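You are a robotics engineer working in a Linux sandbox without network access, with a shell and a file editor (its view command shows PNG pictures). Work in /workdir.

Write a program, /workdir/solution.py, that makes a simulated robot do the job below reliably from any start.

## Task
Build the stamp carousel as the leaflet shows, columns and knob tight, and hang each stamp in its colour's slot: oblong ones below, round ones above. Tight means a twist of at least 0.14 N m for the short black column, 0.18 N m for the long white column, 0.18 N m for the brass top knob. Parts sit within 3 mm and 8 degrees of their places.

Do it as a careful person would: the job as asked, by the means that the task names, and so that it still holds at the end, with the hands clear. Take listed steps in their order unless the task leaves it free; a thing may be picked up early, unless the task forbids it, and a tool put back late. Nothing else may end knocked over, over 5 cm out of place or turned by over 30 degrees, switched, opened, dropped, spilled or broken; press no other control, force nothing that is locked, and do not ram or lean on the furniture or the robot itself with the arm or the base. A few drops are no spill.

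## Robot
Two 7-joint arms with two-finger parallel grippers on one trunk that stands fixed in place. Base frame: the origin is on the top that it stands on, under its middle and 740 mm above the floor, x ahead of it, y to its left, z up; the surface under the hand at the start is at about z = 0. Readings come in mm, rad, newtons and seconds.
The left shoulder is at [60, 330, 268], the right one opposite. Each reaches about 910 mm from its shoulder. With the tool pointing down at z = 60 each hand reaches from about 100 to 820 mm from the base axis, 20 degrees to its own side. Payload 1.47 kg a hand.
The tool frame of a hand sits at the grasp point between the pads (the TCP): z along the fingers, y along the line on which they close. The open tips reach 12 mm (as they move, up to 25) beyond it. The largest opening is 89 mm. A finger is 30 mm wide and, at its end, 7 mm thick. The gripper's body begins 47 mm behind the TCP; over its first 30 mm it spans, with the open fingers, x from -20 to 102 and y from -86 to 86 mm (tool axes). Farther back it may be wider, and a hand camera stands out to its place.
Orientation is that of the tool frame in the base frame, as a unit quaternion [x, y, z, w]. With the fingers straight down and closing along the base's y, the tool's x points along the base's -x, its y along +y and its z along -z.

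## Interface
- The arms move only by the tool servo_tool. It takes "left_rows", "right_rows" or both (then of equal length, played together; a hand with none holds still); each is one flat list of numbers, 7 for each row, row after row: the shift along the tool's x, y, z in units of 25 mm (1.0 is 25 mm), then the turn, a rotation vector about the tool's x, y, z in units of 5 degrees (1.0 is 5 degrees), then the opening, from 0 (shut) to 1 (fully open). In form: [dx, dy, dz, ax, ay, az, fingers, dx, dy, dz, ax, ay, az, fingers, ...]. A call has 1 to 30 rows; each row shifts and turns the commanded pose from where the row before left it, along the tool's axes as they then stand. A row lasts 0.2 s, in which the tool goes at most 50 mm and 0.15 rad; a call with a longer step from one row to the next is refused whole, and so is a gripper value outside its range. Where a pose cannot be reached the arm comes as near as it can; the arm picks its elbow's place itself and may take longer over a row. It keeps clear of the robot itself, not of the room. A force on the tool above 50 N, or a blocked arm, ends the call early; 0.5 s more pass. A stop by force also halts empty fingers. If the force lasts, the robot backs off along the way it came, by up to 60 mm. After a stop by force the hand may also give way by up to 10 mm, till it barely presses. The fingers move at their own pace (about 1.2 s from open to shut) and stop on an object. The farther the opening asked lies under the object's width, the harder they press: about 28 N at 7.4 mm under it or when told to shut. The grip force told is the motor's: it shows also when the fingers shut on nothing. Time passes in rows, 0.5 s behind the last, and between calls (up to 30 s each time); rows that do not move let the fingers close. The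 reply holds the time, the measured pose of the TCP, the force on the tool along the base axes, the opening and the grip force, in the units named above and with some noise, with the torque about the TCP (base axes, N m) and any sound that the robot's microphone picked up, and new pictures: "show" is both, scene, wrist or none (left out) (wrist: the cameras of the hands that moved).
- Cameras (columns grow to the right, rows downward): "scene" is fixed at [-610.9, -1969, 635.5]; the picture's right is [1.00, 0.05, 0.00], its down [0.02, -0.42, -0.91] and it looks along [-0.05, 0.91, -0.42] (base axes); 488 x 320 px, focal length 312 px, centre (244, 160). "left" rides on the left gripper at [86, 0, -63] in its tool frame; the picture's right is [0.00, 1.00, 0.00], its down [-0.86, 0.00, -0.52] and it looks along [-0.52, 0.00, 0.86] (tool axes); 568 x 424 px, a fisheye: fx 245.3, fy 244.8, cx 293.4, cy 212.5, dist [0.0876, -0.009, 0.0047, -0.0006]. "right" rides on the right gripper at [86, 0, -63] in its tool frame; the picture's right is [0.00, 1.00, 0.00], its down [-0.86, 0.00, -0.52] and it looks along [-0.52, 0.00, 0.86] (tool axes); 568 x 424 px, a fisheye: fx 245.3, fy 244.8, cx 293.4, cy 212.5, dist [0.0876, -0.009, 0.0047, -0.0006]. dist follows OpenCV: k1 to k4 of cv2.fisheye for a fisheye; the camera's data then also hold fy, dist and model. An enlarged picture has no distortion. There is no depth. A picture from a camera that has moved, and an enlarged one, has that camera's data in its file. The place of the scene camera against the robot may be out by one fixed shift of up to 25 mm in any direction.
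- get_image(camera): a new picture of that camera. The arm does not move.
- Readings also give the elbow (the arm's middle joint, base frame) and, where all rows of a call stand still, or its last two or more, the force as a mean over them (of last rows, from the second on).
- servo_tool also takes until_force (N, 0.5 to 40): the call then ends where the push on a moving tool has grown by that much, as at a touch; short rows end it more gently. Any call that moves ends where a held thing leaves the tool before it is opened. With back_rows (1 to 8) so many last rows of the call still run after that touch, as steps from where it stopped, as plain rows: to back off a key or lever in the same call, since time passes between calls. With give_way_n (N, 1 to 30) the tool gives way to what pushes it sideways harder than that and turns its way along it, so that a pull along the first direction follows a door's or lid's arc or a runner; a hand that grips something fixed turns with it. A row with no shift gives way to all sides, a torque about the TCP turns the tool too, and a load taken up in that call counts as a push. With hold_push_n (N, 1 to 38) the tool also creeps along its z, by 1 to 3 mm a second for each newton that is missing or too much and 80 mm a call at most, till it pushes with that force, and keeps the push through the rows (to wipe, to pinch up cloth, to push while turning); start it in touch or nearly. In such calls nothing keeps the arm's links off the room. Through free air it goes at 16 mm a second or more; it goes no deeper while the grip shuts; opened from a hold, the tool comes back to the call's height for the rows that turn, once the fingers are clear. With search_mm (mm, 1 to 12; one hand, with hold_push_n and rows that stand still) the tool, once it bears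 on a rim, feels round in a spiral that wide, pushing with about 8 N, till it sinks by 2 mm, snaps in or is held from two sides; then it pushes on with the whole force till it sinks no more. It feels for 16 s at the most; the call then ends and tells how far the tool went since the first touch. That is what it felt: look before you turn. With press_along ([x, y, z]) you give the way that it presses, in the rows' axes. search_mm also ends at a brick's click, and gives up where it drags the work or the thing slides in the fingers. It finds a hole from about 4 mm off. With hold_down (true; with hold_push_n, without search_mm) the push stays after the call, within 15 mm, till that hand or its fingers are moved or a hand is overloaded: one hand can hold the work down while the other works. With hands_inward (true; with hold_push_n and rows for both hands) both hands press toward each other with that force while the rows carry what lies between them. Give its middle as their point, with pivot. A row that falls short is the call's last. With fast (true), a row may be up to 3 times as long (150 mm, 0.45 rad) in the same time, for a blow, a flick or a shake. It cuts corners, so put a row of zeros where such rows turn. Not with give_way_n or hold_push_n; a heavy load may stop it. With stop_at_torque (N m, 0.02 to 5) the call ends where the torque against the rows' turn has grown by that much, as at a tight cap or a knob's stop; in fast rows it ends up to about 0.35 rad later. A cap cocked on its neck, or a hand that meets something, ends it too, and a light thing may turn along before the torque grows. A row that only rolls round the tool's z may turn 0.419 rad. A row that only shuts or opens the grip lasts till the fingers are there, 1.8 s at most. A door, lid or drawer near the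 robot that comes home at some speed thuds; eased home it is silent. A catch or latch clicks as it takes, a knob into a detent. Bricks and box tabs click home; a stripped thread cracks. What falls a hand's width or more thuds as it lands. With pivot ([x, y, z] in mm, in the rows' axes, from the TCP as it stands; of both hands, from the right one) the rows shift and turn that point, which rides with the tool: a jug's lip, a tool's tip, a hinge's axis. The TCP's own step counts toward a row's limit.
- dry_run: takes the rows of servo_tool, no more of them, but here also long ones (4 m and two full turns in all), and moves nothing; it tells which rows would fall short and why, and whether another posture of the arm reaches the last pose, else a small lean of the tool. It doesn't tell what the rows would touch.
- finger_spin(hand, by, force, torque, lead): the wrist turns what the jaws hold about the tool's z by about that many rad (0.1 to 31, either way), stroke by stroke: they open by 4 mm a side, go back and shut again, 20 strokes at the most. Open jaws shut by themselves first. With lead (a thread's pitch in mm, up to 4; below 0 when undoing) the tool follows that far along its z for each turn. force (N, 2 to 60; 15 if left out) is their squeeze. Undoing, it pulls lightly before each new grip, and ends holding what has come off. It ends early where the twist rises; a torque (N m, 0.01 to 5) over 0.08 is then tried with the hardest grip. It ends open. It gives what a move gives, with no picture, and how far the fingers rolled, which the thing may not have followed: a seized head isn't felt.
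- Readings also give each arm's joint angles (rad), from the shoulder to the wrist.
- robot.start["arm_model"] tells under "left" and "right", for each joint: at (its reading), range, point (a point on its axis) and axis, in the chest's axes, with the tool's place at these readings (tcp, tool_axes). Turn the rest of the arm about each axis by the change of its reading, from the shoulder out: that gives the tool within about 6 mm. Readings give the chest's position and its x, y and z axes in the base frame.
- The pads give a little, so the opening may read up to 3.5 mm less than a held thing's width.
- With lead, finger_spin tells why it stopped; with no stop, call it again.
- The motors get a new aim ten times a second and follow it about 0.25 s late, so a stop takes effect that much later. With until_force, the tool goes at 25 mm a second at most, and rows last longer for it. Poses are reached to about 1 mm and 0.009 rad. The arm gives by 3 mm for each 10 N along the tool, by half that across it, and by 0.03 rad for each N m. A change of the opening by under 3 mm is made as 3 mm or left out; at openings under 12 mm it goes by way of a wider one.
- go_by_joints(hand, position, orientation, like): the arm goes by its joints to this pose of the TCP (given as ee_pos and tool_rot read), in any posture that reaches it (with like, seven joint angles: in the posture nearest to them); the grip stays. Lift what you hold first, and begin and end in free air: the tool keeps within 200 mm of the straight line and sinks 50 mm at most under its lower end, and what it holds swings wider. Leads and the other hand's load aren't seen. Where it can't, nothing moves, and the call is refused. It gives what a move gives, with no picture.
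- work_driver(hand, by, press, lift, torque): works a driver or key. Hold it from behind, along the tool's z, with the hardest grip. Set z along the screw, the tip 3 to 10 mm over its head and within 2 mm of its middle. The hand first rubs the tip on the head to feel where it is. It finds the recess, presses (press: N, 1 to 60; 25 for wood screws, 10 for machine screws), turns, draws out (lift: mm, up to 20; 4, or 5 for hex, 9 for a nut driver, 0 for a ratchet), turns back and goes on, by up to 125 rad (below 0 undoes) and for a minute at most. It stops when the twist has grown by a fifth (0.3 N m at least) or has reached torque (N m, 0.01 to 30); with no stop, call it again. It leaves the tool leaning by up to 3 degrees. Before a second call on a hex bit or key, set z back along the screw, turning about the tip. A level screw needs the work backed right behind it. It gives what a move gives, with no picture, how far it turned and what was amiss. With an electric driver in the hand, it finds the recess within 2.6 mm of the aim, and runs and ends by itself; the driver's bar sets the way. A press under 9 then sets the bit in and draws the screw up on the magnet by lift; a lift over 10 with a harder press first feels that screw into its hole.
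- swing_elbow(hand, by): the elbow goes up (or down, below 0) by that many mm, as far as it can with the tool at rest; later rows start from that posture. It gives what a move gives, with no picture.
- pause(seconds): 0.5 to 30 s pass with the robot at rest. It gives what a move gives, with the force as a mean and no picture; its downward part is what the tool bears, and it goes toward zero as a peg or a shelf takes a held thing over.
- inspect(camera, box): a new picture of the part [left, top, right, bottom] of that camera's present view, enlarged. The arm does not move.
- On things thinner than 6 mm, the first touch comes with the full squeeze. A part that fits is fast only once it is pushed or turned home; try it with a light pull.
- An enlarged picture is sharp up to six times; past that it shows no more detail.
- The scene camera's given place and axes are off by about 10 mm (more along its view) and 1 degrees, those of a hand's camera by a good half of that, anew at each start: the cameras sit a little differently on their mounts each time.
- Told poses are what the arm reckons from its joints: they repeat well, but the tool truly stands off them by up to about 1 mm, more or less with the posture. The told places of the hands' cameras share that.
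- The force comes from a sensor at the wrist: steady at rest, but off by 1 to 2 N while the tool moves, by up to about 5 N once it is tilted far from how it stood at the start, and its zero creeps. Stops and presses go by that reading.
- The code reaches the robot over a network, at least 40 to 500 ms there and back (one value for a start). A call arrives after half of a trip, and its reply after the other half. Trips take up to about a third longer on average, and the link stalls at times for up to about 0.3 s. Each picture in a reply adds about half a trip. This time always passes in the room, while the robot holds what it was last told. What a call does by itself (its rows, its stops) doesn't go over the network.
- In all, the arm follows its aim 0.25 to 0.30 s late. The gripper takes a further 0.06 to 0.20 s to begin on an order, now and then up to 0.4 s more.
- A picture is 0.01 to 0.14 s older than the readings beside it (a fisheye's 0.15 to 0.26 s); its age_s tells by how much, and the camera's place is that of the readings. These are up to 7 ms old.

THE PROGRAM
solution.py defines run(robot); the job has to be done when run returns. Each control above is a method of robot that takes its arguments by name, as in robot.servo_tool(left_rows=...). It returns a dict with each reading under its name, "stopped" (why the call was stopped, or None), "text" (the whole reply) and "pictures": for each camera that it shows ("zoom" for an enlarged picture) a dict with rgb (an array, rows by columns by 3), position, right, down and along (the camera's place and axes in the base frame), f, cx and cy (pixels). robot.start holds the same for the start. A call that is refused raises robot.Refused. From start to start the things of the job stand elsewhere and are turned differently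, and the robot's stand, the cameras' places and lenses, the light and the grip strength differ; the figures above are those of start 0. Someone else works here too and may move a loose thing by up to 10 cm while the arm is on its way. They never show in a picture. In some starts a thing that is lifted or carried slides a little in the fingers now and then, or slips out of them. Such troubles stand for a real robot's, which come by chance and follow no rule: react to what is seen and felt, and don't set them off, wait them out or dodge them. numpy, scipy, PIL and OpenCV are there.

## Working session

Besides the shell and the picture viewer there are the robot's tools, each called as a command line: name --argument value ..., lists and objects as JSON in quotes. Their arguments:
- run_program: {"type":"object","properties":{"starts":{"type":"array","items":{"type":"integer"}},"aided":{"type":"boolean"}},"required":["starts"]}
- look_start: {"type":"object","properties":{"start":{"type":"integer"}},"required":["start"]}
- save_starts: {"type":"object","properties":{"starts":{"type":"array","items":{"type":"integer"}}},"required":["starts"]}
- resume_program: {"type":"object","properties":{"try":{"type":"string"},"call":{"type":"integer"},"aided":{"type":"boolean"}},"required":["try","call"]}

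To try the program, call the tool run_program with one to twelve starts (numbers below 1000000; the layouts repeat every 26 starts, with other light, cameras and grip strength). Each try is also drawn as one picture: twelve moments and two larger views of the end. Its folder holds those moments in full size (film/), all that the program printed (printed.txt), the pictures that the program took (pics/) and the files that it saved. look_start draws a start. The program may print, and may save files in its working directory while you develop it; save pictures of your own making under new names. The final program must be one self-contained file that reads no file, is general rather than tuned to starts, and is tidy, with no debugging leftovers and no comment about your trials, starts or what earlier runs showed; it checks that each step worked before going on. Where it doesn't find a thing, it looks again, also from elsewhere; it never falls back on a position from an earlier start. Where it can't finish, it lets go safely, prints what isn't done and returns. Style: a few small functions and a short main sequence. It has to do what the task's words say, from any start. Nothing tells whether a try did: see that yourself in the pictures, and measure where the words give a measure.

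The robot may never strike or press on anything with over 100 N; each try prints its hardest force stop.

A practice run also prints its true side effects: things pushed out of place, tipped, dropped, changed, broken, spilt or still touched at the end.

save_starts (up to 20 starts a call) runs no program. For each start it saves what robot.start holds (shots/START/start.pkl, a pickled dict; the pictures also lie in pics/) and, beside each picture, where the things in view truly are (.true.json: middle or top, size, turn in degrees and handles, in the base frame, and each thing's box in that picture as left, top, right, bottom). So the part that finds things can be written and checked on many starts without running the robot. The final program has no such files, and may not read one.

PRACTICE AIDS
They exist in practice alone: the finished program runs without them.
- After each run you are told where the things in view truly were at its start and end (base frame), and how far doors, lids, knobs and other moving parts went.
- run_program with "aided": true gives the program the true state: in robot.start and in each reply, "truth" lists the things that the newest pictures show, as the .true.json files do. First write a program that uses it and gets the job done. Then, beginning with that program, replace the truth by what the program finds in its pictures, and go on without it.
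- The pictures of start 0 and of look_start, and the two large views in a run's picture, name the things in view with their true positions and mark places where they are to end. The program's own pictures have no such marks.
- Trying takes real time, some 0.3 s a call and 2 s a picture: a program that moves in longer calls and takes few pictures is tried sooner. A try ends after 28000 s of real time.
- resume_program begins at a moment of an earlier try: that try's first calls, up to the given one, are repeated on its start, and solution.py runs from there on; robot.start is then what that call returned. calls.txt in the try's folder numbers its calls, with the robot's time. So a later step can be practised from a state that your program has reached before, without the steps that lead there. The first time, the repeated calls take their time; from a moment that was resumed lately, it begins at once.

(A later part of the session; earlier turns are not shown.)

```bash
cd /workdir; cat src/25_vision.py src/30_hand.py
```

```text
# ---------------------------------------------------------------- seeing

HUES = {  # logs of red over green and of blue over both, against the table's colour; pale and full shades
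    'table': [(0, 0), (-0.04, 0.15), (0.02, -0.1)], 'wood': [(0.13, -0.22), (0.22, -0.42)],
    'red': [(0.5, -0.25), (0.95, -0.55)], 'orange': [(0.46, -0.72), (0.58, -1.2)],
    'yellow': [(0.12, -0.75), (0.18, -1.25)], 'green': [(-0.4, -0.06), (-0.75, -0.15)],
    'teal': [(-0.5, 0.35), (-1.05, 0.67)], 'blue': [(-0.17, 0.6), (-0.42, 1.0)],
    'purple': [(0.22, 0.35), (0.43, 0.62)]}
BITS = {name: 1 << k for k, name in enumerate([*HUES, 'black', 'grey', 'white', 'steel', 'not grey'])}
BITS['paper'], BITS['wood or paper'] = BITS['table'] | BITS['white'], BITS['wood'] | BITS['white']


def hues(rgb):
    red, green, blue = np.moveaxis(np.log(rgb + 0.06), -1, 0)
    return red - green, blue - (red + green) / 2, np.maximum(np.maximum(red, green), blue) - 0.06


def name_colours(rgb):
    """For each pixel, the bits of the colours that it may have; the picture is given in units of the table's colour."""
    warm, cool, light = hues(cv2.GaussianBlur(rgb, (0, 0), 0.7))
    codes = np.array([BITS[name] for name, shades in HUES.items() for _ in shades], np.uint16)
    bits = codes[np.argmin([(warm - a) ** 2 + (cool - b) ** 2 for shades in HUES.values() for a, b in shades], 0)]
    cool = cool - 0.08 * light
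    bare = ((np.abs(warm) < 0.05) & (np.abs(cool) < 0.035) & (light > -0.8)).astype(np.float32)
    light = light - cv2.blur(light * bare, (91, 91)) / (cv2.blur(bare, (91, 91)) + 0.05)
    plain = bits == BITS['table']
    bits[plain] = 0
    for name, rule in dict(table=(cool < 0.05) & (light > -0.9), black=(light - 1.5 * cool < -0.66) & (light < -0.35),
                           grey=(cool > 0.075) & (light > -0.7), steel=(cool > 0.04) | (light < -0.5),
                           white=(light + 7 * cool > 0.36) & (light > -0.35)).items():
        bits[plain & rule] |= BITS[name]
    bits[bits & BITS['grey'] == 0] |= BITS['not grey']
    return bits


class View:
    """A picture of a hand's camera."""

    def __init__(self, hand, picture):
        self.hand, self.picture = hand, picture
        self.told_axes = np.array([picture['right'], picture['down'], picture['along']], float)
        self.focal, self.centre = np.array([[picture['f'], picture['fy']], [picture['cx'], picture['cy']]])
        self.rgb, self.robot = picture['rgb'], Solids(hand.screens())
        pixels = np.mgrid[4:self.rgb.shape[1]:8, 4:self.rgb.shape[0]:8].reshape(2, -1).T
        pixels = pixels[self.shows_table(pixels, hand.cell.screens())]
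        if len(pixels) > 60:
            samples = self.rgb[pixels[:, 1], pixels[:, 0]].astype(float)
            samples = samples[samples.max(1) > 0.6 * np.percentile(samples.max(1), 80)]
            warm, cool, _ = hues(samples / 120)
            typical = np.argsort(cool)[len(cool) // 6:len(cool) // 3]
            alike = np.hypot(warm - np.median(warm[typical]), cool - np.median(cool[typical]))
            hand.table_colour = np.median(samples[alike <= max(0.05, alike.min())], 0).astype(np.float32)
        self.table_colour = hand.table_colour
        self.bits = name_colours(self.rgb / self.table_colour)

    @property
    def eye(self):
        return self.picture['position'] - self.hand.bias + self.hand.mount[:3] @ self.told_axes

    @property
    def axes(self):
        return cv2.Rodrigues(self.hand.mount[3:])[0] @ self.told_axes

    def bend(self, angle):
        (a, b, c, d), square = self.picture['dist'], angle ** 2
        return 1 + square * (a + square * (b + square * (c + square * d)))

    def project(self, points):
        local = (points - self.eye) @ self.axes.T
        off = np.hypot(local[..., :1], local[..., 1:2]) + 1e-9
        angle = np.minimum(np.arctan2(off, local[..., 2:]), 1.7)
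        return local[..., :2] * (angle * self.bend(angle) / off) * self.focal + self.centre

    def on_plane(self, pixels, height):
        flat = (pixels - self.centre) / self.focal
        angle = off = np.hypot(flat[:, :1], flat[:, 1:]) + 1e-9
        for _ in range(8):
            angle = off / self.bend(angle)
        rays = np.c_[flat / off * np.sin(angle), np.cos(angle)] @ self.axes
        return self.eye + rays * (height - self.eye[2]) / np.minimum(rays[:, 2:], -1e-3)

    def framed(self, pixels):
        """Whether pixels lie within the picture and the lens's circle."""
        height, width = self.rgb.shape[:2]
        u, v = pixels[..., 0], pixels[..., 1]
        return ((u > 3) & (u < width - 4) & (v > 3) & (v < height - 4)
                & (np.hypot(u - self.centre[0], v - self.centre[1]) < 0.48 * width))

    def shows(self, points, screens):
        seen = self.framed(self.project(points))
        for solids in (self.robot, screens):
            if seen.any():
                seen[seen] = ~solids.hide(points[seen], self.eye).any(0)
        return seen

    def shows_table(self, pixels, screens):
        points = self.on_plane(pixels, 0.5)
        clear = self.hand.cell.on_table(points)
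        clear[clear] = self.shows(points[clear], screens)
        return clear

    def has(self, pixels, colour):
        u, v = np.moveaxis(np.rint(pixels).astype(int), -1, 0)
        return self.bits[v.clip(0, self.bits.shape[0] - 1), u.clip(0, self.bits.shape[1] - 1)] & BITS[colour] > 0

    def outline(self, corners):
        """Points on the outline of a convex body, their pixels and the outward normals there."""
        middle, eye = corners.mean(0), self.eye
        local = (corners - eye) @ frame(middle - eye, self.axes[1] + 0.01)
        flat = local[:, :2] / np.maximum(local[:, 2:], 1)
        hull = cv2.convexHull(np.float32(1000 * flat), returnPoints=False)[:, 0]
        hull = np.r_[hull, hull[0]]
        run = np.r_[0, np.cumsum(np.linalg.norm(np.diff(self.project(corners[hull]), axis=0), axis=1))]
        count = int(np.clip(run[-1] / 4, 12, 90))
        at = (np.arange(count) + np.array([[0.5], [0.4], [0.6]])) / count * run[-1]
        points = np.stack([np.interp(at, run, corners[hull, k]) for k in range(3)], 2)
        pixels, before, after = self.project(points)
        normals = unit((after - before)[:, ::-1] * [1, -1])
        normals *= np.sign(((pixels - self.project(middle)) * normals).sum(1, keepdims=True))
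        return points[0], pixels, normals

    def edges(self, pixels, normals, colour, reach):
        """How far along each normal the edge of that colour lies, and how well it looks the part."""
        steps = np.arange(-2 * reach - 4, 2 * reach + 5) / 2
        lines = np.float32(pixels[:, None] + steps[:, None] * normals[:, None])
        shades = cv2.remap(self.rgb, lines[..., 0], lines[..., 1], cv2.INTER_CUBIC).astype(float)
        slope = np.linalg.norm(shades[:, 4:] - shades[:, :-4], axis=2)
        match = self.has(lines, colour)
        inside, outside = match[:, :-8] | match[:, 1:-7], ~match[:, 8:]
        before, here, after = slope[:, 1:-3], slope[:, 2:-2], slope[:, 3:-1]
        contrast = here / (shades[:, 4:-4].sum(2) / 3 + 25) * (here >= before) * (here >= after)
        merit = np.sqrt(contrast) * (0.35 + inside) * (0.7 + outside) * np.exp(-0.7 * (steps[4:-4] / reach) ** 2)
        best = np.arange(len(pixels)), merit.argmax(1)
        shift = (before - after)[best] / ((before - 2 * here + after)[best] - 1e-6)
        return (steps[4:-4][best[1]] + shift.clip(-2, 2) / 4,
                (contrast[best] > 0.06) * (0.4 + 0.6 * inside[best]) * (0.6 + 0.4 * outside[best]))


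class Trace:
    """The edges that a view shows near the outline of a thing in a supposed pose."""

    def __init__(self, view, thing, pose, screens, reach):
        kind, bodies, found = thing.kind, thing.kind.parts + thing.kind.labels, []
        own = Solids(thing.solids(pose, bodies))
        self.view, self.scale = view, view.picture['f'] / np.linalg.norm(pose @ kind.main.middle - view.eye)
        for index, part in enumerate(bodies + kind.marks + kind.notches):
            points, pixels, normals = view.outline(pose @ part.corners)
            seen = view.shows(points, screens) & ~own.hide(points, view.eye)[np.arange(len(bodies)) != index].any(0)
            off, merit = view.edges(pixels, normals, part.colour, int(np.clip(reach * self.scale, 2, 14)))
            found.append(np.c_[pose.inverse() @ points, normals, pixels + off[:, None] * normals, merit,
                               np.full(len(off), -1 if part in kind.marks else index)][seen])
        found = np.vstack(found)
        self.points, self.normals, self.pixels = found[:, :3], found[:, 3:5], found[:, 5:7]
        self.merit, self.part = found[:, 7], found[:, 8]

    def misses(self, pose):
        return ((self.view.project(pose @ self.points) - self.pixels) * self.normals).sum(1)

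    def agreement(self, pose):
        return self.merit * np.exp(-(self.misses(pose) / (1.1 + 0.7 * self.scale)) ** 2)


def fit(views, thing, pose, screens, freedom, axes=np.eye(3), reaches=(5, 3, 1.5)):
    """Moves a thing's pose, by about the given freedom along and round the axes, till its outline meets the edges.
    Returns the pose and the share of the outline that is borne out."""
    pivot, state = Pose(pose @ thing.kind.main.middle, axes), np.zeros(6)
    local = pivot.inverse() @ pose
    hidden = thing.kind.labels and all(view.shows(pose @ thing.kind.parts[0].probes, screens).mean() < 0.3 for view in views)
    if thing.kind.turns == 1 or hidden:  # the turn about its own axis does not show
        freedom = freedom * np.r_[1, 1, 1, np.abs(pose.axis @ axes) < 0.7]

    def moved(x):
        return pivot.nudged((x * freedom)[:3], (x * freedom)[3:]) @ local

    for reach in reaches:
        traces = [Trace(view, thing, moved(state), screens, reach) for view in views]
        weight = np.concatenate([trace.merit for trace in traces])
        if weight.sum() < 6:
            return pose, 0.0
        for _ in range(4):
            trials = [np.concatenate([trace.misses(trial) for trace in traces])
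                      for trial in map(moved, state + 1e-3 * np.eye(7, 6, -1))]
            slopes = (np.array(trials[1:]) - trials[0]) / 1e-3
            pull = slopes * weight / (1 + (trials[0] / (0.3 * reach + 0.3)) ** 2)
            state = state - np.linalg.solve(pull @ slopes.T + np.eye(6), pull @ trials[0] + state)
    pose = moved(state)
    agreement = np.concatenate([trace.agreement(pose) for trace in traces])
    part = np.concatenate([trace.part for trace in traces])
    shares = [agreement[part == k].mean() for k in thing.kind.telling if (part == k).sum() > 4]
    return pose, (agreement.mean() + min(shares, default=0)) / 2 * min(1, len(part) / 25)


def likeness(view, kind, origins, axes):
    """For many poses at once, how much of a thing's inside has the right colour."""
    score, weight = 0, 0
    for part in kind.parts + kind.marks:
        probes = part.probes[::1 if part in kind.parts else 8]
        pixels = view.project(origins[..., None, :] + probes @ np.swapaxes(axes, -1, -2))
        shaded = 'table' if part.colour == 'white' else kind.main.colour
        match = np.maximum(view.has(pixels, part.colour), 0.4 * view.has(pixels, shaded))
        share = 0.3 if min(part.half) < 4.5 and part is not kind.main else 1
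        score, weight = score + share * np.where(view.framed(pixels), match, 0.5).mean(-1), weight + share
    return score / weight


def guesses(view, kind, cue, rest, screens):
    """The likeliest poses, each with its score, for a thing resting that way where the colour of its cue shows."""
    middle, step = rest @ cue.middle, np.clip(cue.half[0] / 8, 3.5, 7)
    pixels = np.argwhere(view.bits[::2, ::2] & BITS[cue.colour])[:, ::-1] * 2
    spots, first = np.unique(np.rint(view.on_plane(pixels, middle[2])[:, :2] / step) @ [1, 1j], return_index=True)
    spots = np.c_[spots.real * step, spots.imag * step, np.full(len(spots), middle[2])]
    spots = spots[view.shows_table(pixels[first], screens) & (np.linalg.norm(spots - view.eye, axis=1) < 750)]
    if len(spots) == 0:
        return []
    rings = np.multiply.outer([0.65 * cue.half[0], cue.half[0] + 12], circle(8))
    pixels = view.project(spots[:, None, None] + rings)
    inside, outside = np.where(view.framed(pixels), view.has(pixels, cue.colour), 0.6).mean(2).T
    order = np.argsort(outside - 2 * inside)
    order = order[((inside > 0.55) & (outside < 0.7))[order]][:150]
    spots, spill = spots[order], (outside[order, None] - 0.25).clip(0)
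    count = kind.turns if rest.axis[2] > 0.9 else 24
    axes = np.array([turn(Z, bearing(way)) @ rest.R for way in circle(count)])
    origins = spots[:, None] - axes @ cue.middle
    scores, best = likeness(view, kind, origins, axes) - spill / 2, []
    while len(best) < 3 and scores.max(initial=0) > 0.55:
        spot, way = np.unravel_index(scores.argmax(), scores.shape)
        near = np.linalg.norm(spots - spots[spot], axis=1) < 1.5 * cue.half[0] + 8
        middle = np.average(origins[near, way], 0, np.exp(40 * scores[near, way]))
        best.append((scores[spot, way], Pose(middle, axes[way])))
        scores[near] = 0
    return best


# ---------------------------------------------------------------- the hands

SWEEP = np.array([600, 600, 350, 450, 250, 300, 110])  # mm that a hand may travel for a radian of each joint
BERTH = 13  # the room that the robot asks for round its links
STILL = np.zeros(3), np.zeros(3)


def shortest_path(costs, free):
    """The cheapest chain of nodes from node 0 to node 1 whose legs are all free, or None."""
    while True:
        path, before = [1], dijkstra(costs, indices=0, return_predecessors=True)[1]
        if before[1] < 0:
            return None
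        while path[0]:
            path.insert(0, before[path[0]])
        blocked = next((leg for leg in zip(path, path[1:]) if not free(*leg)), None)
        if blocked is None:
            return path
        costs[blocked] = np.inf


class Hand:
    """One arm with its gripper and camera."""

    def __init__(self, cell, name):
        self.cell, self.name = cell, name
        self.arm = Kinematics(cell.reply['arm_model'][name], np.array(cell.reply['chest position']))
        self.side = np.sign(self.arm.shoulder[1])
        self.bias = np.zeros(3)  # by which this arm's readings differ from the first one's
        self.mount = np.zeros(6)  # by how much the camera sits shifted and turned
        self.table_colour = np.float32([150, 140, 115])
        self.aim, self.opening = self.pose, self.width
        self.load, self.hold = None, None  # the thing held, and its pose in the tool frame
        self.misfits = 0  # how often the load, held as it is, would not go into its place
        self.rest = None  # the posture in which it waits
        self.goal, self.barred = self.q, []  # the posture last gone to, and those that have led nowhere

    def read(self, what):
        return np.array(self.cell.reply[f'{self.name}_{what}'], float)

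    @property
    def pose(self):
        return Pose(self.read('ee_pos') - self.bias, Rotation.from_quat(self.read('tool_rot')).as_matrix())

    @property
    def q(self):
        return self.read('joint angles')

    @property
    def width(self):
        return float(self.read('grip_width'))

    @property
    def other(self):
        return next(hand for hand in self.cell.hands if hand is not self)

    def end_balls(self):
        balls = hand_balls(round(self.width))
        return np.vstack([balls, placed(self.hold, self.load.kind.balls)]) if self.load else balls

    def balls(self):
        tool, near, far = self.arm.body(self.q)
        return np.vstack([near, far, placed(tool, self.end_balls())])

    def berth(self, q=None, end=None):
        """The balls that the other arm has to keep out of."""
        tool, near, far = self.arm.body(self.q if q is None else q)
        end = placed(tool, self.end_balls() if end is None else end)
        return np.vstack([near + [0, 0, 0, BERTH], far + [0, 0, 0, BERTH + 7], end])

    def screens(self):
        """The parts of the robot that may stand in this hand's pictures, as solids."""
        tool, half, tip = self.pose, self.width / 2, fingertip(self.width)
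        gripper = [(tool.nudged([0, side * (half + out), tip - back]), size) for side in (1, -1)
                   for out, back, size in [(4, 5, (16, 4, 6)), (7.5, 30, (16, 7.5, 21)), (23, 62, (18, 19, 14))]]
        gripper.append((tool.nudged([0, 0, -66]), (24, 50, 20)))
        balls = np.vstack([self.arm.body(self.q)[1], self.other.balls()])
        return gripper + [(Pose(ball[:3]), (ball[3], ball[3])) for ball in balls if 12 < ball[3] > ball[2] - tool.p[2] - 60]

    def look(self):
        self.cell.call('pause', seconds=0.5)
        return View(self, self.cell.call('get_image', camera=self.name)['pictures'][self.name])

    def gap(self, q, solids, end, rival):
        """The room that a posture leaves to the solids, the arm itself and the balls round the other arm."""
        tool, near, far = self.arm.body(q)
        end = placed(tool, end)
        every = np.vstack([near[-4:], far, end])
        return min(solids.gap(every).min(), ball_gap(every, rival), ball_gap(np.vstack([far[-5:], end]), near) - BERTH)

    def reach(self, poses, solids, end, margin, rival=None):
        """A posture at the first pose from which the others can be gone through with that margin, or None."""
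        if any(solids.gap(placed(pose, end)).min() < margin for pose in poses[::-1]):
            return None
        rival = self.other.berth(self.other.rest) if rival is None else rival
        failed = [q for q in self.barred if alike(self.arm.chain(q)[0], poses[0])]
        for first in self.arm.postures(poses[0]) if len(failed) < 2 else ():
            if any(np.abs(first - q).max() < 0.3 for q in failed):
                continue
            q = first
            for pose in poses:
                before, q = q, self.arm.solve(pose, q)
                if (not self.arm.allows(q) or self.arm.slack(q) < min(0.12, 0.02 * margin)
                        or np.abs(q - before).max() > 2 or self.gap(q, solids, end, rival) < margin):
                    break
            else:
                return first
        return None

    def route(self, goal, margin):
        """Postures that lead to the goal by straight moves of the joints, or None; near its ends the margin shrinks."""
        solids, end, rival, start = self.cell.solids(), self.end_balls(), self.other.berth(), self.q
        slack = [min(margin, self.gap(q, solids, end, rival) - 1.5) for q in (start, goal)]
        nodes = []
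        for share in (0, 0.5, 1):
            q = start + share * (goal - start)
            nodes += [q + lift * np.array([0, -1, 0, 0, 0, np.cos(q[4]), 0]) for lift in (0.15, 0.4)]
            tool = self.arm.chain(q)[0]
            facing = bearing(tool.p - self.arm.shoulder)
            nodes += [self.arm.solve(tool + lift * Z, q) for lift in (60, 160)]
            nodes += [self.arm.folded(facing, roll, lean) for roll in {start[6], goal[6], q[6]} for lean in (0.75, 1.2)]

        def usable(q):
            return self.arm.allows(q) and self.arm.chain(q)[0].p[2] > 120 and self.gap(q, solids, end, rival) > margin

        nodes = [start, goal, *filter(usable, nodes)]

        @lru_cache(None)
        def free(i, j):
            count = int(np.abs(nodes[j] - nodes[i]) @ SWEEP / 25) + 3
            way, steps = np.linspace(nodes[i], nodes[j], count), np.arange(count)
            tips = np.array([self.arm.chain(q)[0].p for q in way])
            if tips[:, 2].min() < min(tips[0, 2], tips[-1, 2]) - 35:
                return False
            rise = (steps - count / 6).clip(0)
            first, last = slack[0] if i == 0 else margin, slack[1] if j == 1 else margin
            need = np.minimum(first + rise, last + rise[::-1]).clip(None, margin)
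            return all(self.gap(way[k], solids, end, rival) >= need[k] for k in sorted(steps[1:-1], key=lambda k: k % 5))

        for _ in range(4):
            costs = cdist(nodes, nodes, 'chebyshev') + 0.8
            path = shortest_path(costs, free)
            if path:
                return [nodes[k] for k in path[1:]]
            tries = [nodes[k] + RANDOM.normal(0, [0.3, 0.3, 0.3, 0.3, 0.2, 0.3, 0.8]) for k in (0, 1, -1) * 15]
            nodes += [q for q in tries if usable(q)][:12]
        return None

    def swing(self, q, pose=None, splits=3):
        """Goes straight to a posture, in halves if need be."""
        start, pose = self.q, pose or self.arm.chain(q)[0]
        strays = np.linalg.norm(self.arm.chain((start + q) / 2)[0].p - (self.pose.p + pose.p) / 2) > 120
        reply = None if strays else self.cell.call(
            'go_by_joints', hand=self.name, position=(pose.p + self.bias).tolist(), like=q.tolist(),
            orientation=Rotation.from_matrix(pose.R).as_quat().tolist())
        if reply:
            self.aim = self.pose if reply['stopped'] else pose
            self.feel()
            if reply['stopped']:
                raise Trouble(reply['stopped'])
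        elif splits:
            self.swing((start + q) / 2, None, splits - 1)
            self.swing(q, pose, splits - 1)
        else:
            raise NoWay(f'the {self.name} arm finds no way')

    def travel(self, goal, pose=None):
        """Goes to a posture, and to the pose meant by it, round everything that is known."""
        self.goal = goal
        try:
            route = self.route(goal, 18) or self.route(goal, 9)
            if not route:
                raise NoWay(f'there is no free way for the {self.name} arm')
            for q in route[:-1]:
                self.swing(q)
            self.swing(goal, pose)
        except NoWay:
            self.barred.append(goal)
            raise

    def park(self):
        if np.abs(self.q - self.rest).max() > 0.3:
            self.travel(self.rest)

    def rows(self, rows, **options):
        """Plays rows of (shift in mm, turn in rad) along the tool's axes; tells whether they were cut short."""
        flat = [float(v) for shift, spin in rows
                for v in (*np.divide(shift, 25), *np.degrees(spin) / 5, min(1, self.opening / FULL_OPENING))]
        reply = self.cell.call('servo_tool', **{self.name + '_rows': flat}, **options)
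        for shift, spin in rows:
            self.aim = self.aim.nudged(shift, spin)
        beyond = not reply or 'out of reach' in reply['text']
        if beyond and options:
            self.barred.append(self.goal)
        short = beyond or bool(reply['stopped'])
        if short or options.keys() - {'until_force'}:
            self.aim = self.pose
        self.feel()
        return short

    def slide(self, target, speed=150, **options):
        """Moves the tool on a straight line; tells whether it was stopped on the way."""
        start, q = self.aim, self.arm.solve(target, self.q)
        if q is not None and self.arm.slack(q) < min(0.03, self.arm.slack(self.q)):
            raise NoWay(f'the {self.name} arm cannot fold any further')
        shift, spin = target.p - start.p, rotvec(start.R.T @ target.R)
        count = int(max(np.linalg.norm(shift) / (0.2 * speed), np.linalg.norm(spin) / 0.1)) + 1
        rows = [((start.R @ from_rotvec(spin * k / count)).T @ shift / count, spin / count) for k in range(count)]
        return any(self.rows(rows[k:k + 30], **options) for k in range(0, count, 30))

    def withdraw(self, distance):
        """Draws the hand back along its fingers, or else straight up."""
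        for target in (self.aim.nudged([0, 0, -distance]), self.aim + distance * Z):
            with suppress(NoWay):
                return self.slide(target)

    def grip(self, opening):
        self.opening = opening
        self.rows([STILL])

    def feel(self):
        """Notices when the load has slipped out of the fingers."""
        if self.load and self.width < 14:
            thing, self.load = self.load, None
            thing.last_seen = self.pose @ self.hold
            raise Trouble(f'the {thing.name} slipped out of the fingers')

    def close_on(self, thing, pose, width, excess=3):
        """Shuts the fingers on a thing, which they centre between them."""
        self.grip(0)
        if not width - 5 < self.width < width + excess:
            raise Trouble(f'the fingers did not close well on the {thing.name}')
        hold = self.pose.inverse() @ pose
        self.load, self.hold = thing, hold - Y * (hold @ [0, 0, thing.kind.tips])[1]
        thing.pose, thing.last_seen, self.misfits = None, pose, 0

    def give_up_load(self):
        thing, self.load = self.load, None
        thing.pose = thing.last_seen = self.pose @ self.hold
```

```bash
cd /workdir; cat src/40_cell.py src/50_find.py
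```

```text
# ---------------------------------------------------------------- the workplace

NEAR, FAR = np.array([[-360, -572], [428, 592]])  # the table's corners, from where the base is put out
MAST = [(Pose([-45, 0, 400], turn(Y, -0.1)), (30, 400)), (Pose([0, 0, 30]), (52, 32))]
LEAFLET_LEAN = turn(Y, 0.35)


def furniture(middle, leaflet):
    """The table, the walls behind and to its left, the cabinet to its right and the leaflet's stand, as solids.
    As long as the leaflet has not been found, a wider stretch is kept free for it."""
    foot, width = (middle + 200 * X, 290) if leaflet is None else (leaflet, 213)
    return [(Pose(middle + [0, 0, -515]), (2000, 2000, 500)),
            (Pose(middle + [FAR[0] + 500, 0, 0]), (500, 2000, 2000)),
            (Pose(middle + [0, FAR[1] + 493, 0]), (2000, 500, 2000)),
            (Pose(middle + [490, NEAR[1] - 515, 0]), (500, 500, 2000)),
            (Pose(foot, LEAFLET_LEAN).nudged([37, 0, 142]), (40, width, 142))]


class Cell:
    """The robot, and what it knows of the things round it."""

    def __init__(self, robot):
        self.robot, self.reply = robot, robot.start
        self.hands = [Hand(self, 'left'), Hand(self, 'right')]
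        self.middle, self.leaflet = None, None  # of the table, and of the leaflet's lower edge
        self.base = Thing('base', BASE)
        self.things = [self.base, *job_list(self.base)]
        self.shaken = False  # whether the carousel may have been moved
        self.doubted = False  # whether the last glance at it suggested so
        self.wound = 0.0  # how its uppermost disc was turned when the last thread was tightened
        self.kept_clear = []  # solids in which nothing is to be put down for now
        self.verdicts = {}  # what has been worked out about holds since the robot last moved

    def call(self, control, **arguments):
        """The robot's reply, or None if it refuses."""
        try:
            reply = getattr(self.robot, control)(**arguments)
        except self.robot.Refused:
            return None
        if 'left_ee_pos' in reply:
            self.reply, self.verdicts = reply, {}
        return reply

    def fixed(self, *without):
        items = [] if self.middle is None else furniture(self.middle, self.leaflet)
        items += MAST + [(Pose(hand.arm.shoulder * [1, 1, 0]), (65, 12)) for hand in self.hands]
        return items + [item for thing in self.things if thing.pose and thing not in without for item in thing.solids()]

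    def solids(self, *without):
        """What the arms have to keep clear of."""
        return Solids(self.fixed(*without))

    def screens(self, *without):
        """What may block a camera's view."""
        return Solids(self.fixed(*without) + [item for hand in self.hands if hand.load not in (None, *without)
                                              for item in hand.load.solids(hand.pose @ hand.hold)])

    def on_table(self, points):
        if self.middle is None:
            return (np.abs(points[:, :2] - [250, 0]) < 350).all(1)
        spots = (points - self.middle)[:, :2]
        return ((spots > NEAR + 8) & (spots < FAR - 8)).all(1)

    def nearest_hands(self, point):
        return sorted(self.hands, key=lambda hand: apart(hand.arm.shoulder, point))

    def carrier(self):
        return next((hand for hand in self.hands if hand.load), None)

    def lost(self):
        return [thing for thing in self.things if not thing.pose and all(hand.load is not thing for hand in self.hands)]

    def loose(self):
        return [thing for thing in self.things if thing.pose and not thing.seated]

    def carousel(self):
        return [thing for thing in self.things if thing.seated or thing.pose and thing.mounted]

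    def move_carousel(self, part, pose):
        """Takes a part's new pose: the whole carousel shifts with it, and what rests on a disc turns with it."""
        change, shift = pose @ part.pose.inverse(), pose.p - part.pose.p
        for thing in self.carousel():
            thing.pose = change @ thing.pose if part.keyed and thing.rests_on(part) else thing.pose + shift


# ---------------------------------------------------------------- finding things

SURE, LIKELY, SEEN = 0.5, 0.35, 0.3  # shares of a thing's outline that the pictures bear out
SLOT_PLAY = 2.4  # how far short of its slot's end a stamp may hang
# How far a pose may be out, in mm along and rad round three axes.
ROUGHLY = np.array([20, 20, 12, 0, 0, 0])
ON_TABLE = np.array([6, 6, 0, 0, 0, 0.3])
IN_HAND = np.array([2, 0.15, 2, 0.005, 0.075, 0.04])
IN_SLOT = np.array([4, 1.5, 0.5, 0, 0, 0.2])
ON_STUD = np.array([2, 2, 0, 0, 0, 0.08])
ON_THREAD = np.array([0.7, 0.7, 3, 0.01, 0.01, 0])
MOUNT_SPREAD = np.array([6, 6, 8, 0.012, 0.012, 0.012])


def base_in(cell, view):
    """The base's pose in a view of an uncorrected camera, with the quality of that find."""
    best, screens = (0, None), cell.screens(cell.base)
    for _, guess in guesses(view, BASE, BASE.main, Pose(), screens):
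        pose, quality = fit([view], cell.base, guess, screens, ROUGHLY, reaches=(14, 10, 6, 3))
        around = view.project(pose @ (90 * circle(24)))
        quality *= (view.has(around, 'table') & view.framed(around)).mean()
        best = best_of([best, (quality, pose)])
    return best


def find_base(cell):
    """Folds the arms up, which is safe in an unknown room, and rolls the hands till one of them sees the base."""
    senses = [np.sign(hand.q[6]) for hand in cell.hands]
    for roll, (hand, sense) in product((2.5, 1.25, 0, -1.25, -2.5), zip(cell.hands, senses)):
        facing = bearing(hand.pose.p - hand.arm.shoulder)
        if hand.side > 0:
            facing = max(facing, 0.1)  # keeps the elbow off the left wall
        hand.travel(hand.arm.folded(facing, sense * roll, lean=0.7))
        quality, pose = base_in(cell, hand.look())
        if quality > 0.4:
            cell.middle = pose.p * [1, 1, 0]
            cell.base.pose = Pose(cell.middle)
            return
    raise Trouble('the base is nowhere to be seen')


def choose_rest(cell, hand):
    """The folded posture that is turned as far from the other arm as the room allows."""
    postures = [hand.arm.folded(hand.side * angle) for angle in np.arange(1.0, -0.5, -0.1)]
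    room = [min(40, hand.gap(q, cell.solids(), hand_balls(60), hand.other.berth())) for q in postures]
    hand.rest = postures[np.argmax(room)]


def tour(cell, hand, stops):
    """Takes a picture at each stop, from the first of its poses that can be reached."""
    views = []
    for poses in stops:
        for pose in poses:
            q = hand.reach([pose], cell.solids(), hand.end_balls(), 25)
            if q is not None and cell.on_table(pose.p[None]):
                with suppress(NoWay):
                    hand.travel(q, pose)
                    views.append(hand.look())
                    break
    return views


def overview(hand, shift=0.0):
    """Stops from which a hand sees its side of the table, looking this way and that along an arc."""
    foot, arc = hand.arm.shoulder * [1, 1, 0], [(1.3, -1), (0.35, -1), (-0.45, -1), (-0.95, 1), (-0.25, 1), (0.7, 1)]
    return [[Pose(foot + radius * heading(hand.side * (angle + shift)) + 300 * Z,
                  down(hand.side * (angle + shift + way * np.pi / 2))) for radius in (360, 300, 240)]
            for angle, way in arc]


def round_about(hand, point, heights):
    """Stops from which a hand sees a point from all sides."""
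    away = bearing(point - hand.arm.shoulder)
    return [[Pose(point * [1, 1, 0] + shift * heading(away) + (height + abs(shift) / 3) * Z,
                  down(away + hand.side * (k + 0.5 - len(heights) / 2) * 2 * np.pi / len(heights)))
             for shift in (0, 50, -50, 110, -110, -200)] for k, height in enumerate(heights)]


def round_carousel(cell, hand):
    """Stops from which a hand sees the carousel from the side, and the table under it."""
    return [[Pose(cell.base.pose.p + 170 * way + 170 * Z, down(bearing(way) + angle)) for angle in (0, 0.5, -0.5)]
            for way in circle(5)]


def calibrate(cell, hand, views):
    """Corrects a hand's camera by where it sees the base from many sides; returns the base's place by this arm."""
    screens, state = cell.screens(cell.base), np.zeros(8)
    finds = [(view, *base_in(cell, view)) for view in views]
    finds = [(view, pose) for view, quality, pose in finds if quality > 0.3 and apart(pose.p, cell.base.pose.p) < 45]
    if len(finds) < 3:
        raise Trouble(f'the {hand.name} camera does not see the base')

    def misses(x):
        hand.mount = x[:6] * MOUNT_SPREAD
        pose = cell.base.pose + [*x[6:], 0]
        return np.concatenate([trace.merit * trace.misses(pose) for trace in traces] + [0.5 * x[:6]])

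    for reach in (3, 2, 1.5):
        traces = [Trace(view, cell.base, pose, screens, reach) for view, pose in finds]
        state = least_squares(misses, state, loss='cauchy', f_scale=0.2 * reach, diff_step=1e-4).x
        misses(state)
        finds = [(view, cell.base.pose + [*state[6:], 0]) for view, _ in finds]
    return finds[0][1]


def find_leaflet(cell, views):
    """The middle of the leaflet's lower edge: where its rim has white paper inside and something else outside."""
    rim = np.array([(0, y, 0) for y in range(-200, 201, 50)] + list(product([0], (-210, 210), range(20, 150, 25))))
    inward = np.where(rim[:, 2:] > 0, -np.sign(rim[:, 1:2]) * Y, Z)
    feet, scores = cell.middle + np.mgrid[170:260:3, -200:201:3, 0:1].reshape(3, -1).T, 0
    for view, side in product(views, (1, -1)):
        pixels = view.project(feet[:, None] + (rim + 6 * side * inward) @ LEAFLET_LEAN.T)
        scores = scores + side * (view.has(pixels, 'white') & view.framed(pixels)).sum(1)
    return feet[np.argmax(scores)] if scores.max() > 30 else None


def showing(views, thing, pose, screens):
    """The views that show a thing in that pose, the nearest first."""
    probes = pose @ thing.kind.main.probes
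    views = [view for view in views if view.shows(probes, screens).mean() > 0.6]
    return sorted(views, key=lambda view: np.linalg.norm(view.eye - pose.p))[:4]


def colour_score(views, thing, pose):
    """How well the views bear out a thing's colours. White, which many things are, has to end at its outline."""
    main, scores = thing.kind.main, [likeness(view, thing.kind, pose.p, pose.R) for view in views]
    for k, view in enumerate(views if main.colour == 'white' else ()):
        _, pixels, normals = view.outline(pose @ main.corners)
        around = pixels + 5 * normals
        scores[k] *= min(1, 1.2 - (view.has(around, 'grey') & view.framed(around)).mean())
    return np.mean(scores or 0)


def settle(views, thing, guess, screens):
    """Refines a guess at a thing on the table; returns how well the views bear it out, and the pose."""
    views = showing(views, thing, guess, screens)
    if not views:
        return 0, guess
    pose, quality = fit(views, thing, guess, screens, ON_TABLE, reaches=(9, 5, 3, 1.5))
    return quality * colour_score(views, thing, pose), pose


def spun(thing, pose, angle):
    middle = pose @ thing.kind.main.middle
    return upright(middle, angle) @ (pose - middle)


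def best_of(finds):
    return max(finds, key=lambda find: find[0])


def candidates(views, thing, rest, screens):
    """The likeliest poses of a thing that rests that way, each with its rating."""
    seeds = sorted([(np.linalg.norm(view.eye - pose.p) / 2000 - score, pose)
                    for view, cue in product(views, [thing.kind.main, *thing.kind.marks[:1]])
                    for score, pose in guesses(view, thing.kind, cue, rest, screens)], key=lambda seed: seed[0])
    distinct = []
    for _, pose in seeds:
        if not any(apart(other.p, pose.p) < 12 and other.axis @ pose.axis > 0.9 for other in distinct):
            distinct.append(pose)
    scores, finds = [colour_score(showing(views, thing, pose, screens), thing, pose) for pose in distinct[:60]], []
    for k in np.argsort(scores)[::-1][:12]:
        if scores[k] > 0.45 and (len(finds) < 4 or max(rating for rating, _ in finds) < SURE):
            finds.append(settle(views, thing, distinct[k], screens))
    finds += [settle(views, thing, spun(thing, pose, np.pi), screens)
              for rating, pose in finds if rating > 0.25 and pose.axis[2] < 0.9]
    if finds and 0.2 < best_of(finds)[0] < 0.62:
        pose = best_of(finds)[1]
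        nearby = [pose + 7 * way for way in circle(6)] + [spun(thing, pose, angle) for angle in (0.3, -0.3)]
        finds += [settle(views, thing, guess, screens) for guess in nearby]
    return finds


def read_label(views, thing, screens):
    """Turns an oblong stamp's pose half round if the views show its label on the other side."""
    for view in views if thing.kind.labels else ():
        side = np.sign((view.eye - thing.pose.p) @ thing.pose.R[:, 0])
        face = thing.pose @ np.array([(10 * side, y, z) for y in np.linspace(-13, 13, 9) for z in (5.5, 8, 10.5)])
        pixels = view.project(face)
        size = np.linalg.norm(pixels[12] - pixels[14]) * min(1, np.linalg.norm(pixels[1] - pixels[-2]) / 10)
        if view.shows(face, screens).all() and abs((view.eye - thing.pose.p) @ thing.pose.R[:, 0]) > 30:
            thing.label += side * (0.6 - view.has(pixels, 'wood').mean()) * np.clip(size - 1, 0, 4)
    if thing.label < 0:
        thing.pose, thing.label = thing.pose @ upright([0, 0, 0], np.pi), -thing.label


def find_label(cell, thing):
    """Looks at an oblong stamp from all sides, to see which of them bears the label."""
    hand = cell.nearest_hands(thing.pose.p)[0]
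    hand.other.park()
    read_label(tour(cell, hand, round_about(hand, thing.pose.p, [130] * 4)), thing, cell.screens(thing))
    thing.label = max(thing.label, 1)


def search(cell, views, lowest):
    """Looks for the lost things in the views, giving each place to the thing that suits it best."""
    finds = []
    for thorough in (False, True):
        screens = cell.screens()
        finds += [(rating, thing, pose) for thing in cell.lost() for rest in thing.kind.rests[:None if thorough else 1]
                  for rating, pose in candidates(views, thing, rest, screens)]
        for rating, thing, pose in sorted(finds, key=lambda find: -find[0] - 0.1 * find[1].kind.rests_as_usual(find[2])):
            free = cell.solids().gap(placed(pose, thing.kind.balls)).min() > -6
            if free and not thing.pose and rating > (lowest if thorough or thing.kind.is_plate else 0.6):
                thing.pose, thing.label = pose, 0
                read_label(views, thing, cell.screens(thing))
    return finds


def survey(cell):
    """Finds the base, corrects both cameras by it and finds the loose things."""
    find_base(cell)
    views, places = [], []
    for hand in cell.hands:
        choose_rest(cell, hand)
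    for hand in cell.hands:
        hand.other.park()
        own = tour(cell, hand, overview(hand) + round_about(hand, cell.middle, (60, 170, 60, 170)))
        places.append(calibrate(cell, hand, own))
        views += own
    cell.base.pose, cell.middle = places[0], places[0].p
    cell.hands[1].bias = places[1].p - places[0].p
    cell.leaflet = find_leaflet(cell, views)
    search(cell, views, LIKELY)


def locate(cell, thing):
    """Looks for a lost thing: round where it was last, then all over the table, then under the carousel."""
    near = (thing.last_seen or cell.base.pose).p
    first, second = cell.nearest_hands(near)
    shift, views = RANDOM.uniform(-0.25, 0.25), []
    for hand, stops, lowest in [(first, round_about(first, near, [max(170, near[2] + 130)] * 4), SURE),
                                (first, overview(first, shift), SURE), (second, overview(second, shift), SURE),
                                (first, round_carousel(cell, first), LIKELY)]:
        hand.other.park()
        views += tour(cell, hand, stops)
        if not find_on_carousel(cell, views, thing):
            search(cell, views, lowest)
        if thing.pose:
            return
    thing.sought = True
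    raise Trouble(f'the {thing.name} is nowhere to be seen')


def find_carousel(cell):
    """Rises clear of wherever the carousel may now be and measures its base or its discs; returns the views."""
    plates = [thing for thing in cell.carousel() if thing.kind.is_plate]
    part, cell.shaken = plates[-1], True
    height = max(thing.pose.p[2] + thing.kind.height for thing in cell.carousel()) + 120
    for hand in cell.hands:
        with suppress(NoWay):
            hand.slide(hand.aim + max(0, height - hand.aim.p[2]) * Z)
    hand = next(hand for hand in cell.nearest_hands(part.pose.p) if not hand.load)
    hand.other.park()
    views = tour(cell, hand, round_about(hand, part.pose.p, [height] * 4))
    screens = cell.screens(*cell.carousel())
    finds = [settle(views, part, part.pose, screens), *candidates(views, part, Pose(part.pose.p * Z), screens)]
    rating, pose = best_of(finds)
    if rating < 0.2:
        if not part.seated:
            lose(part)
        raise Trouble(f'the {part.name} is nowhere to be seen')
    cell.move_carousel(part, pose)
    for disc in plates[1:]:
        pose, quality = fit(views, disc, disc.pose, cell.screens(disc), ON_STUD, reaches=(9, 5, 3, 1.5))
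        if quality > SEEN:
            cell.move_carousel(disc, pose)
    cell.shaken = False
    return views


# ---------------------------------------------------------------- checking by sight

def missing(cell, views, thing):
    """Whether the views show the spot where a thing should be, but not its colour."""
    main, screens = thing.kind.main, cell.screens(thing)
    probes = thing.pose @ main.probes
    hits = np.concatenate([view.has(view.project(probes), main.colour)[view.shows(probes, screens)] for view in views])
    return len(hits) > 15 and hits.mean() < 0.2


def lose(thing):
    thing.pose, thing.last_seen, thing.seated = None, thing.pose, False


def review(cell, view):
    """Follows up those loose things that the view shows to have been moved."""
    gone = [thing for thing in cell.loose() if apart(thing.pose.p, view.eye) < 300 and missing(cell, [view], thing)]
    for thing in gone:
        lose(thing)
    if gone:
        search(cell, [view], SURE)
    for thing in gone:
        thing.pose = thing.pose or thing.last_seen


def check_target(cell, view, thing, limit):
    """Corrects the pose of the thing about to be taken, and calls the pick off if it is not as it was."""
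    before = thing.pose
    thing.pose, quality = fit([view], thing, before, cell.screens(thing), ON_TABLE)
    thing.label = min(thing.label, 1)
    read_label([view], thing, cell.screens(thing))
    if quality < SEEN:
        thing.pose = before
        lose(thing)
        search(cell, [view], SURE)
    if quality < SEEN or apart(thing.pose.p, before.p) > limit or thing.pose.R[:, 0] @ before.R[:, 0] < 0.95:
        raise Trouble(f'the {thing.name} is not where it was')


def check_hold(cell, view, hand):
    """Corrects the hold; that of a small thing only sideways and round its axis, unless it has plainly slid or swung."""
    thing, tool, before, screens = hand.load, hand.pose, hand.pose @ hand.hold, cell.screens(hand.load)
    pads, finds = tool.nudged([0, 0, fingertip(hand.width) - 11]), []
    freedom = IN_HAND * [1, 1, 1, 1, 1, abs(hand.hold.axis[2]) > 0.7]
    for slide, swing in product((0, 6), (0, 0.13, -0.13, 0.27, -0.27, 0.4, -0.4)):
        guess = pads.nudged(slide * Z, swing * Y) @ pads.inverse() @ before
        pose, quality = fit([view], thing, guess, screens, freedom, tool.R, (2.5, 1.5, 1.5))
        finds.append((quality * (1 - slide / 75 - 0.3 * abs(swing)), pose))
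    quality, pose = best_of(finds)
    if quality > SEEN:
        hold, waist, ends = tool.inverse() @ pose, thing.kind.tips / 2 * Z, np.outer([0, thing.kind.height], Z)
        across_view = np.cross(pose @ ends - before @ ends, unit(before @ ends - view.eye))
        plain = thing.kind.is_plate or np.linalg.norm(across_view, axis=1).max() > 2.5
        turned = hand.hold @ upright([0, 0, 0], (before.inverse() @ pose).yaw)
        hand.hold = hold if plain else turned + Y * (hold @ waist - turned @ waist)


def check_carousel(cell, view, part):
    """Has the carousel measured anew if it does not seem to be where it was; the hand hides too much of it here."""
    quality = fit([view], part, part.pose, cell.screens(part), ON_STUD, reaches=(1.5,))[1]
    cell.shaken = cell.doubted = quality < LIKELY and not cell.doubted
    if cell.shaken:
        raise Trouble(f'the {part.name} does not seem to be where it was')


def find_on_carousel(cell, views, thing):
    """Looks for a thing that was let go at its place, and notes whether it sits right. Tells whether it is there."""
    if not (thing.last_seen and thing.support.seated) or np.linalg.norm(thing.last_seen.p - thing.place.p) > 40:
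        return False
    place, freedom = thing.place, IN_SLOT if thing.hangs else ON_THREAD if thing.twist else ON_STUD
    spot = [*(thing.last_seen if thing.hangs else place).p[:2], place.p[2]]
    turns = [upright(spot, thing.last_seen.yaw + bearing(way)) for way in circle(72 if thing.kind.is_plate else 1)]
    tries = {turns[0], max(turns, key=lambda pose: colour_score(views, thing, pose))}
    pose, quality = max([fit(views, thing, guess, cell.screens(thing), freedom, place.R) for guess in tries],
                        key=lambda find: find[1])
    if quality < SEEN:
        return False
    if freedom is ON_STUD:
        cell.move_carousel(cell.base, cell.base.pose + (pose.p - place.p))
    off = thing.place.inverse() @ pose
    home = off.p[0] < SLOT_PLAY and (np.abs(off.p) < [4, 4, 3]).all() if thing.hangs else np.linalg.norm(off.p) < 3
    thing.seated = thing.tight and home and thing.faces_right(pose)
    thing.pose = upright(thing.place.p if thing.seated else pose.p, pose.yaw)
    return True
```

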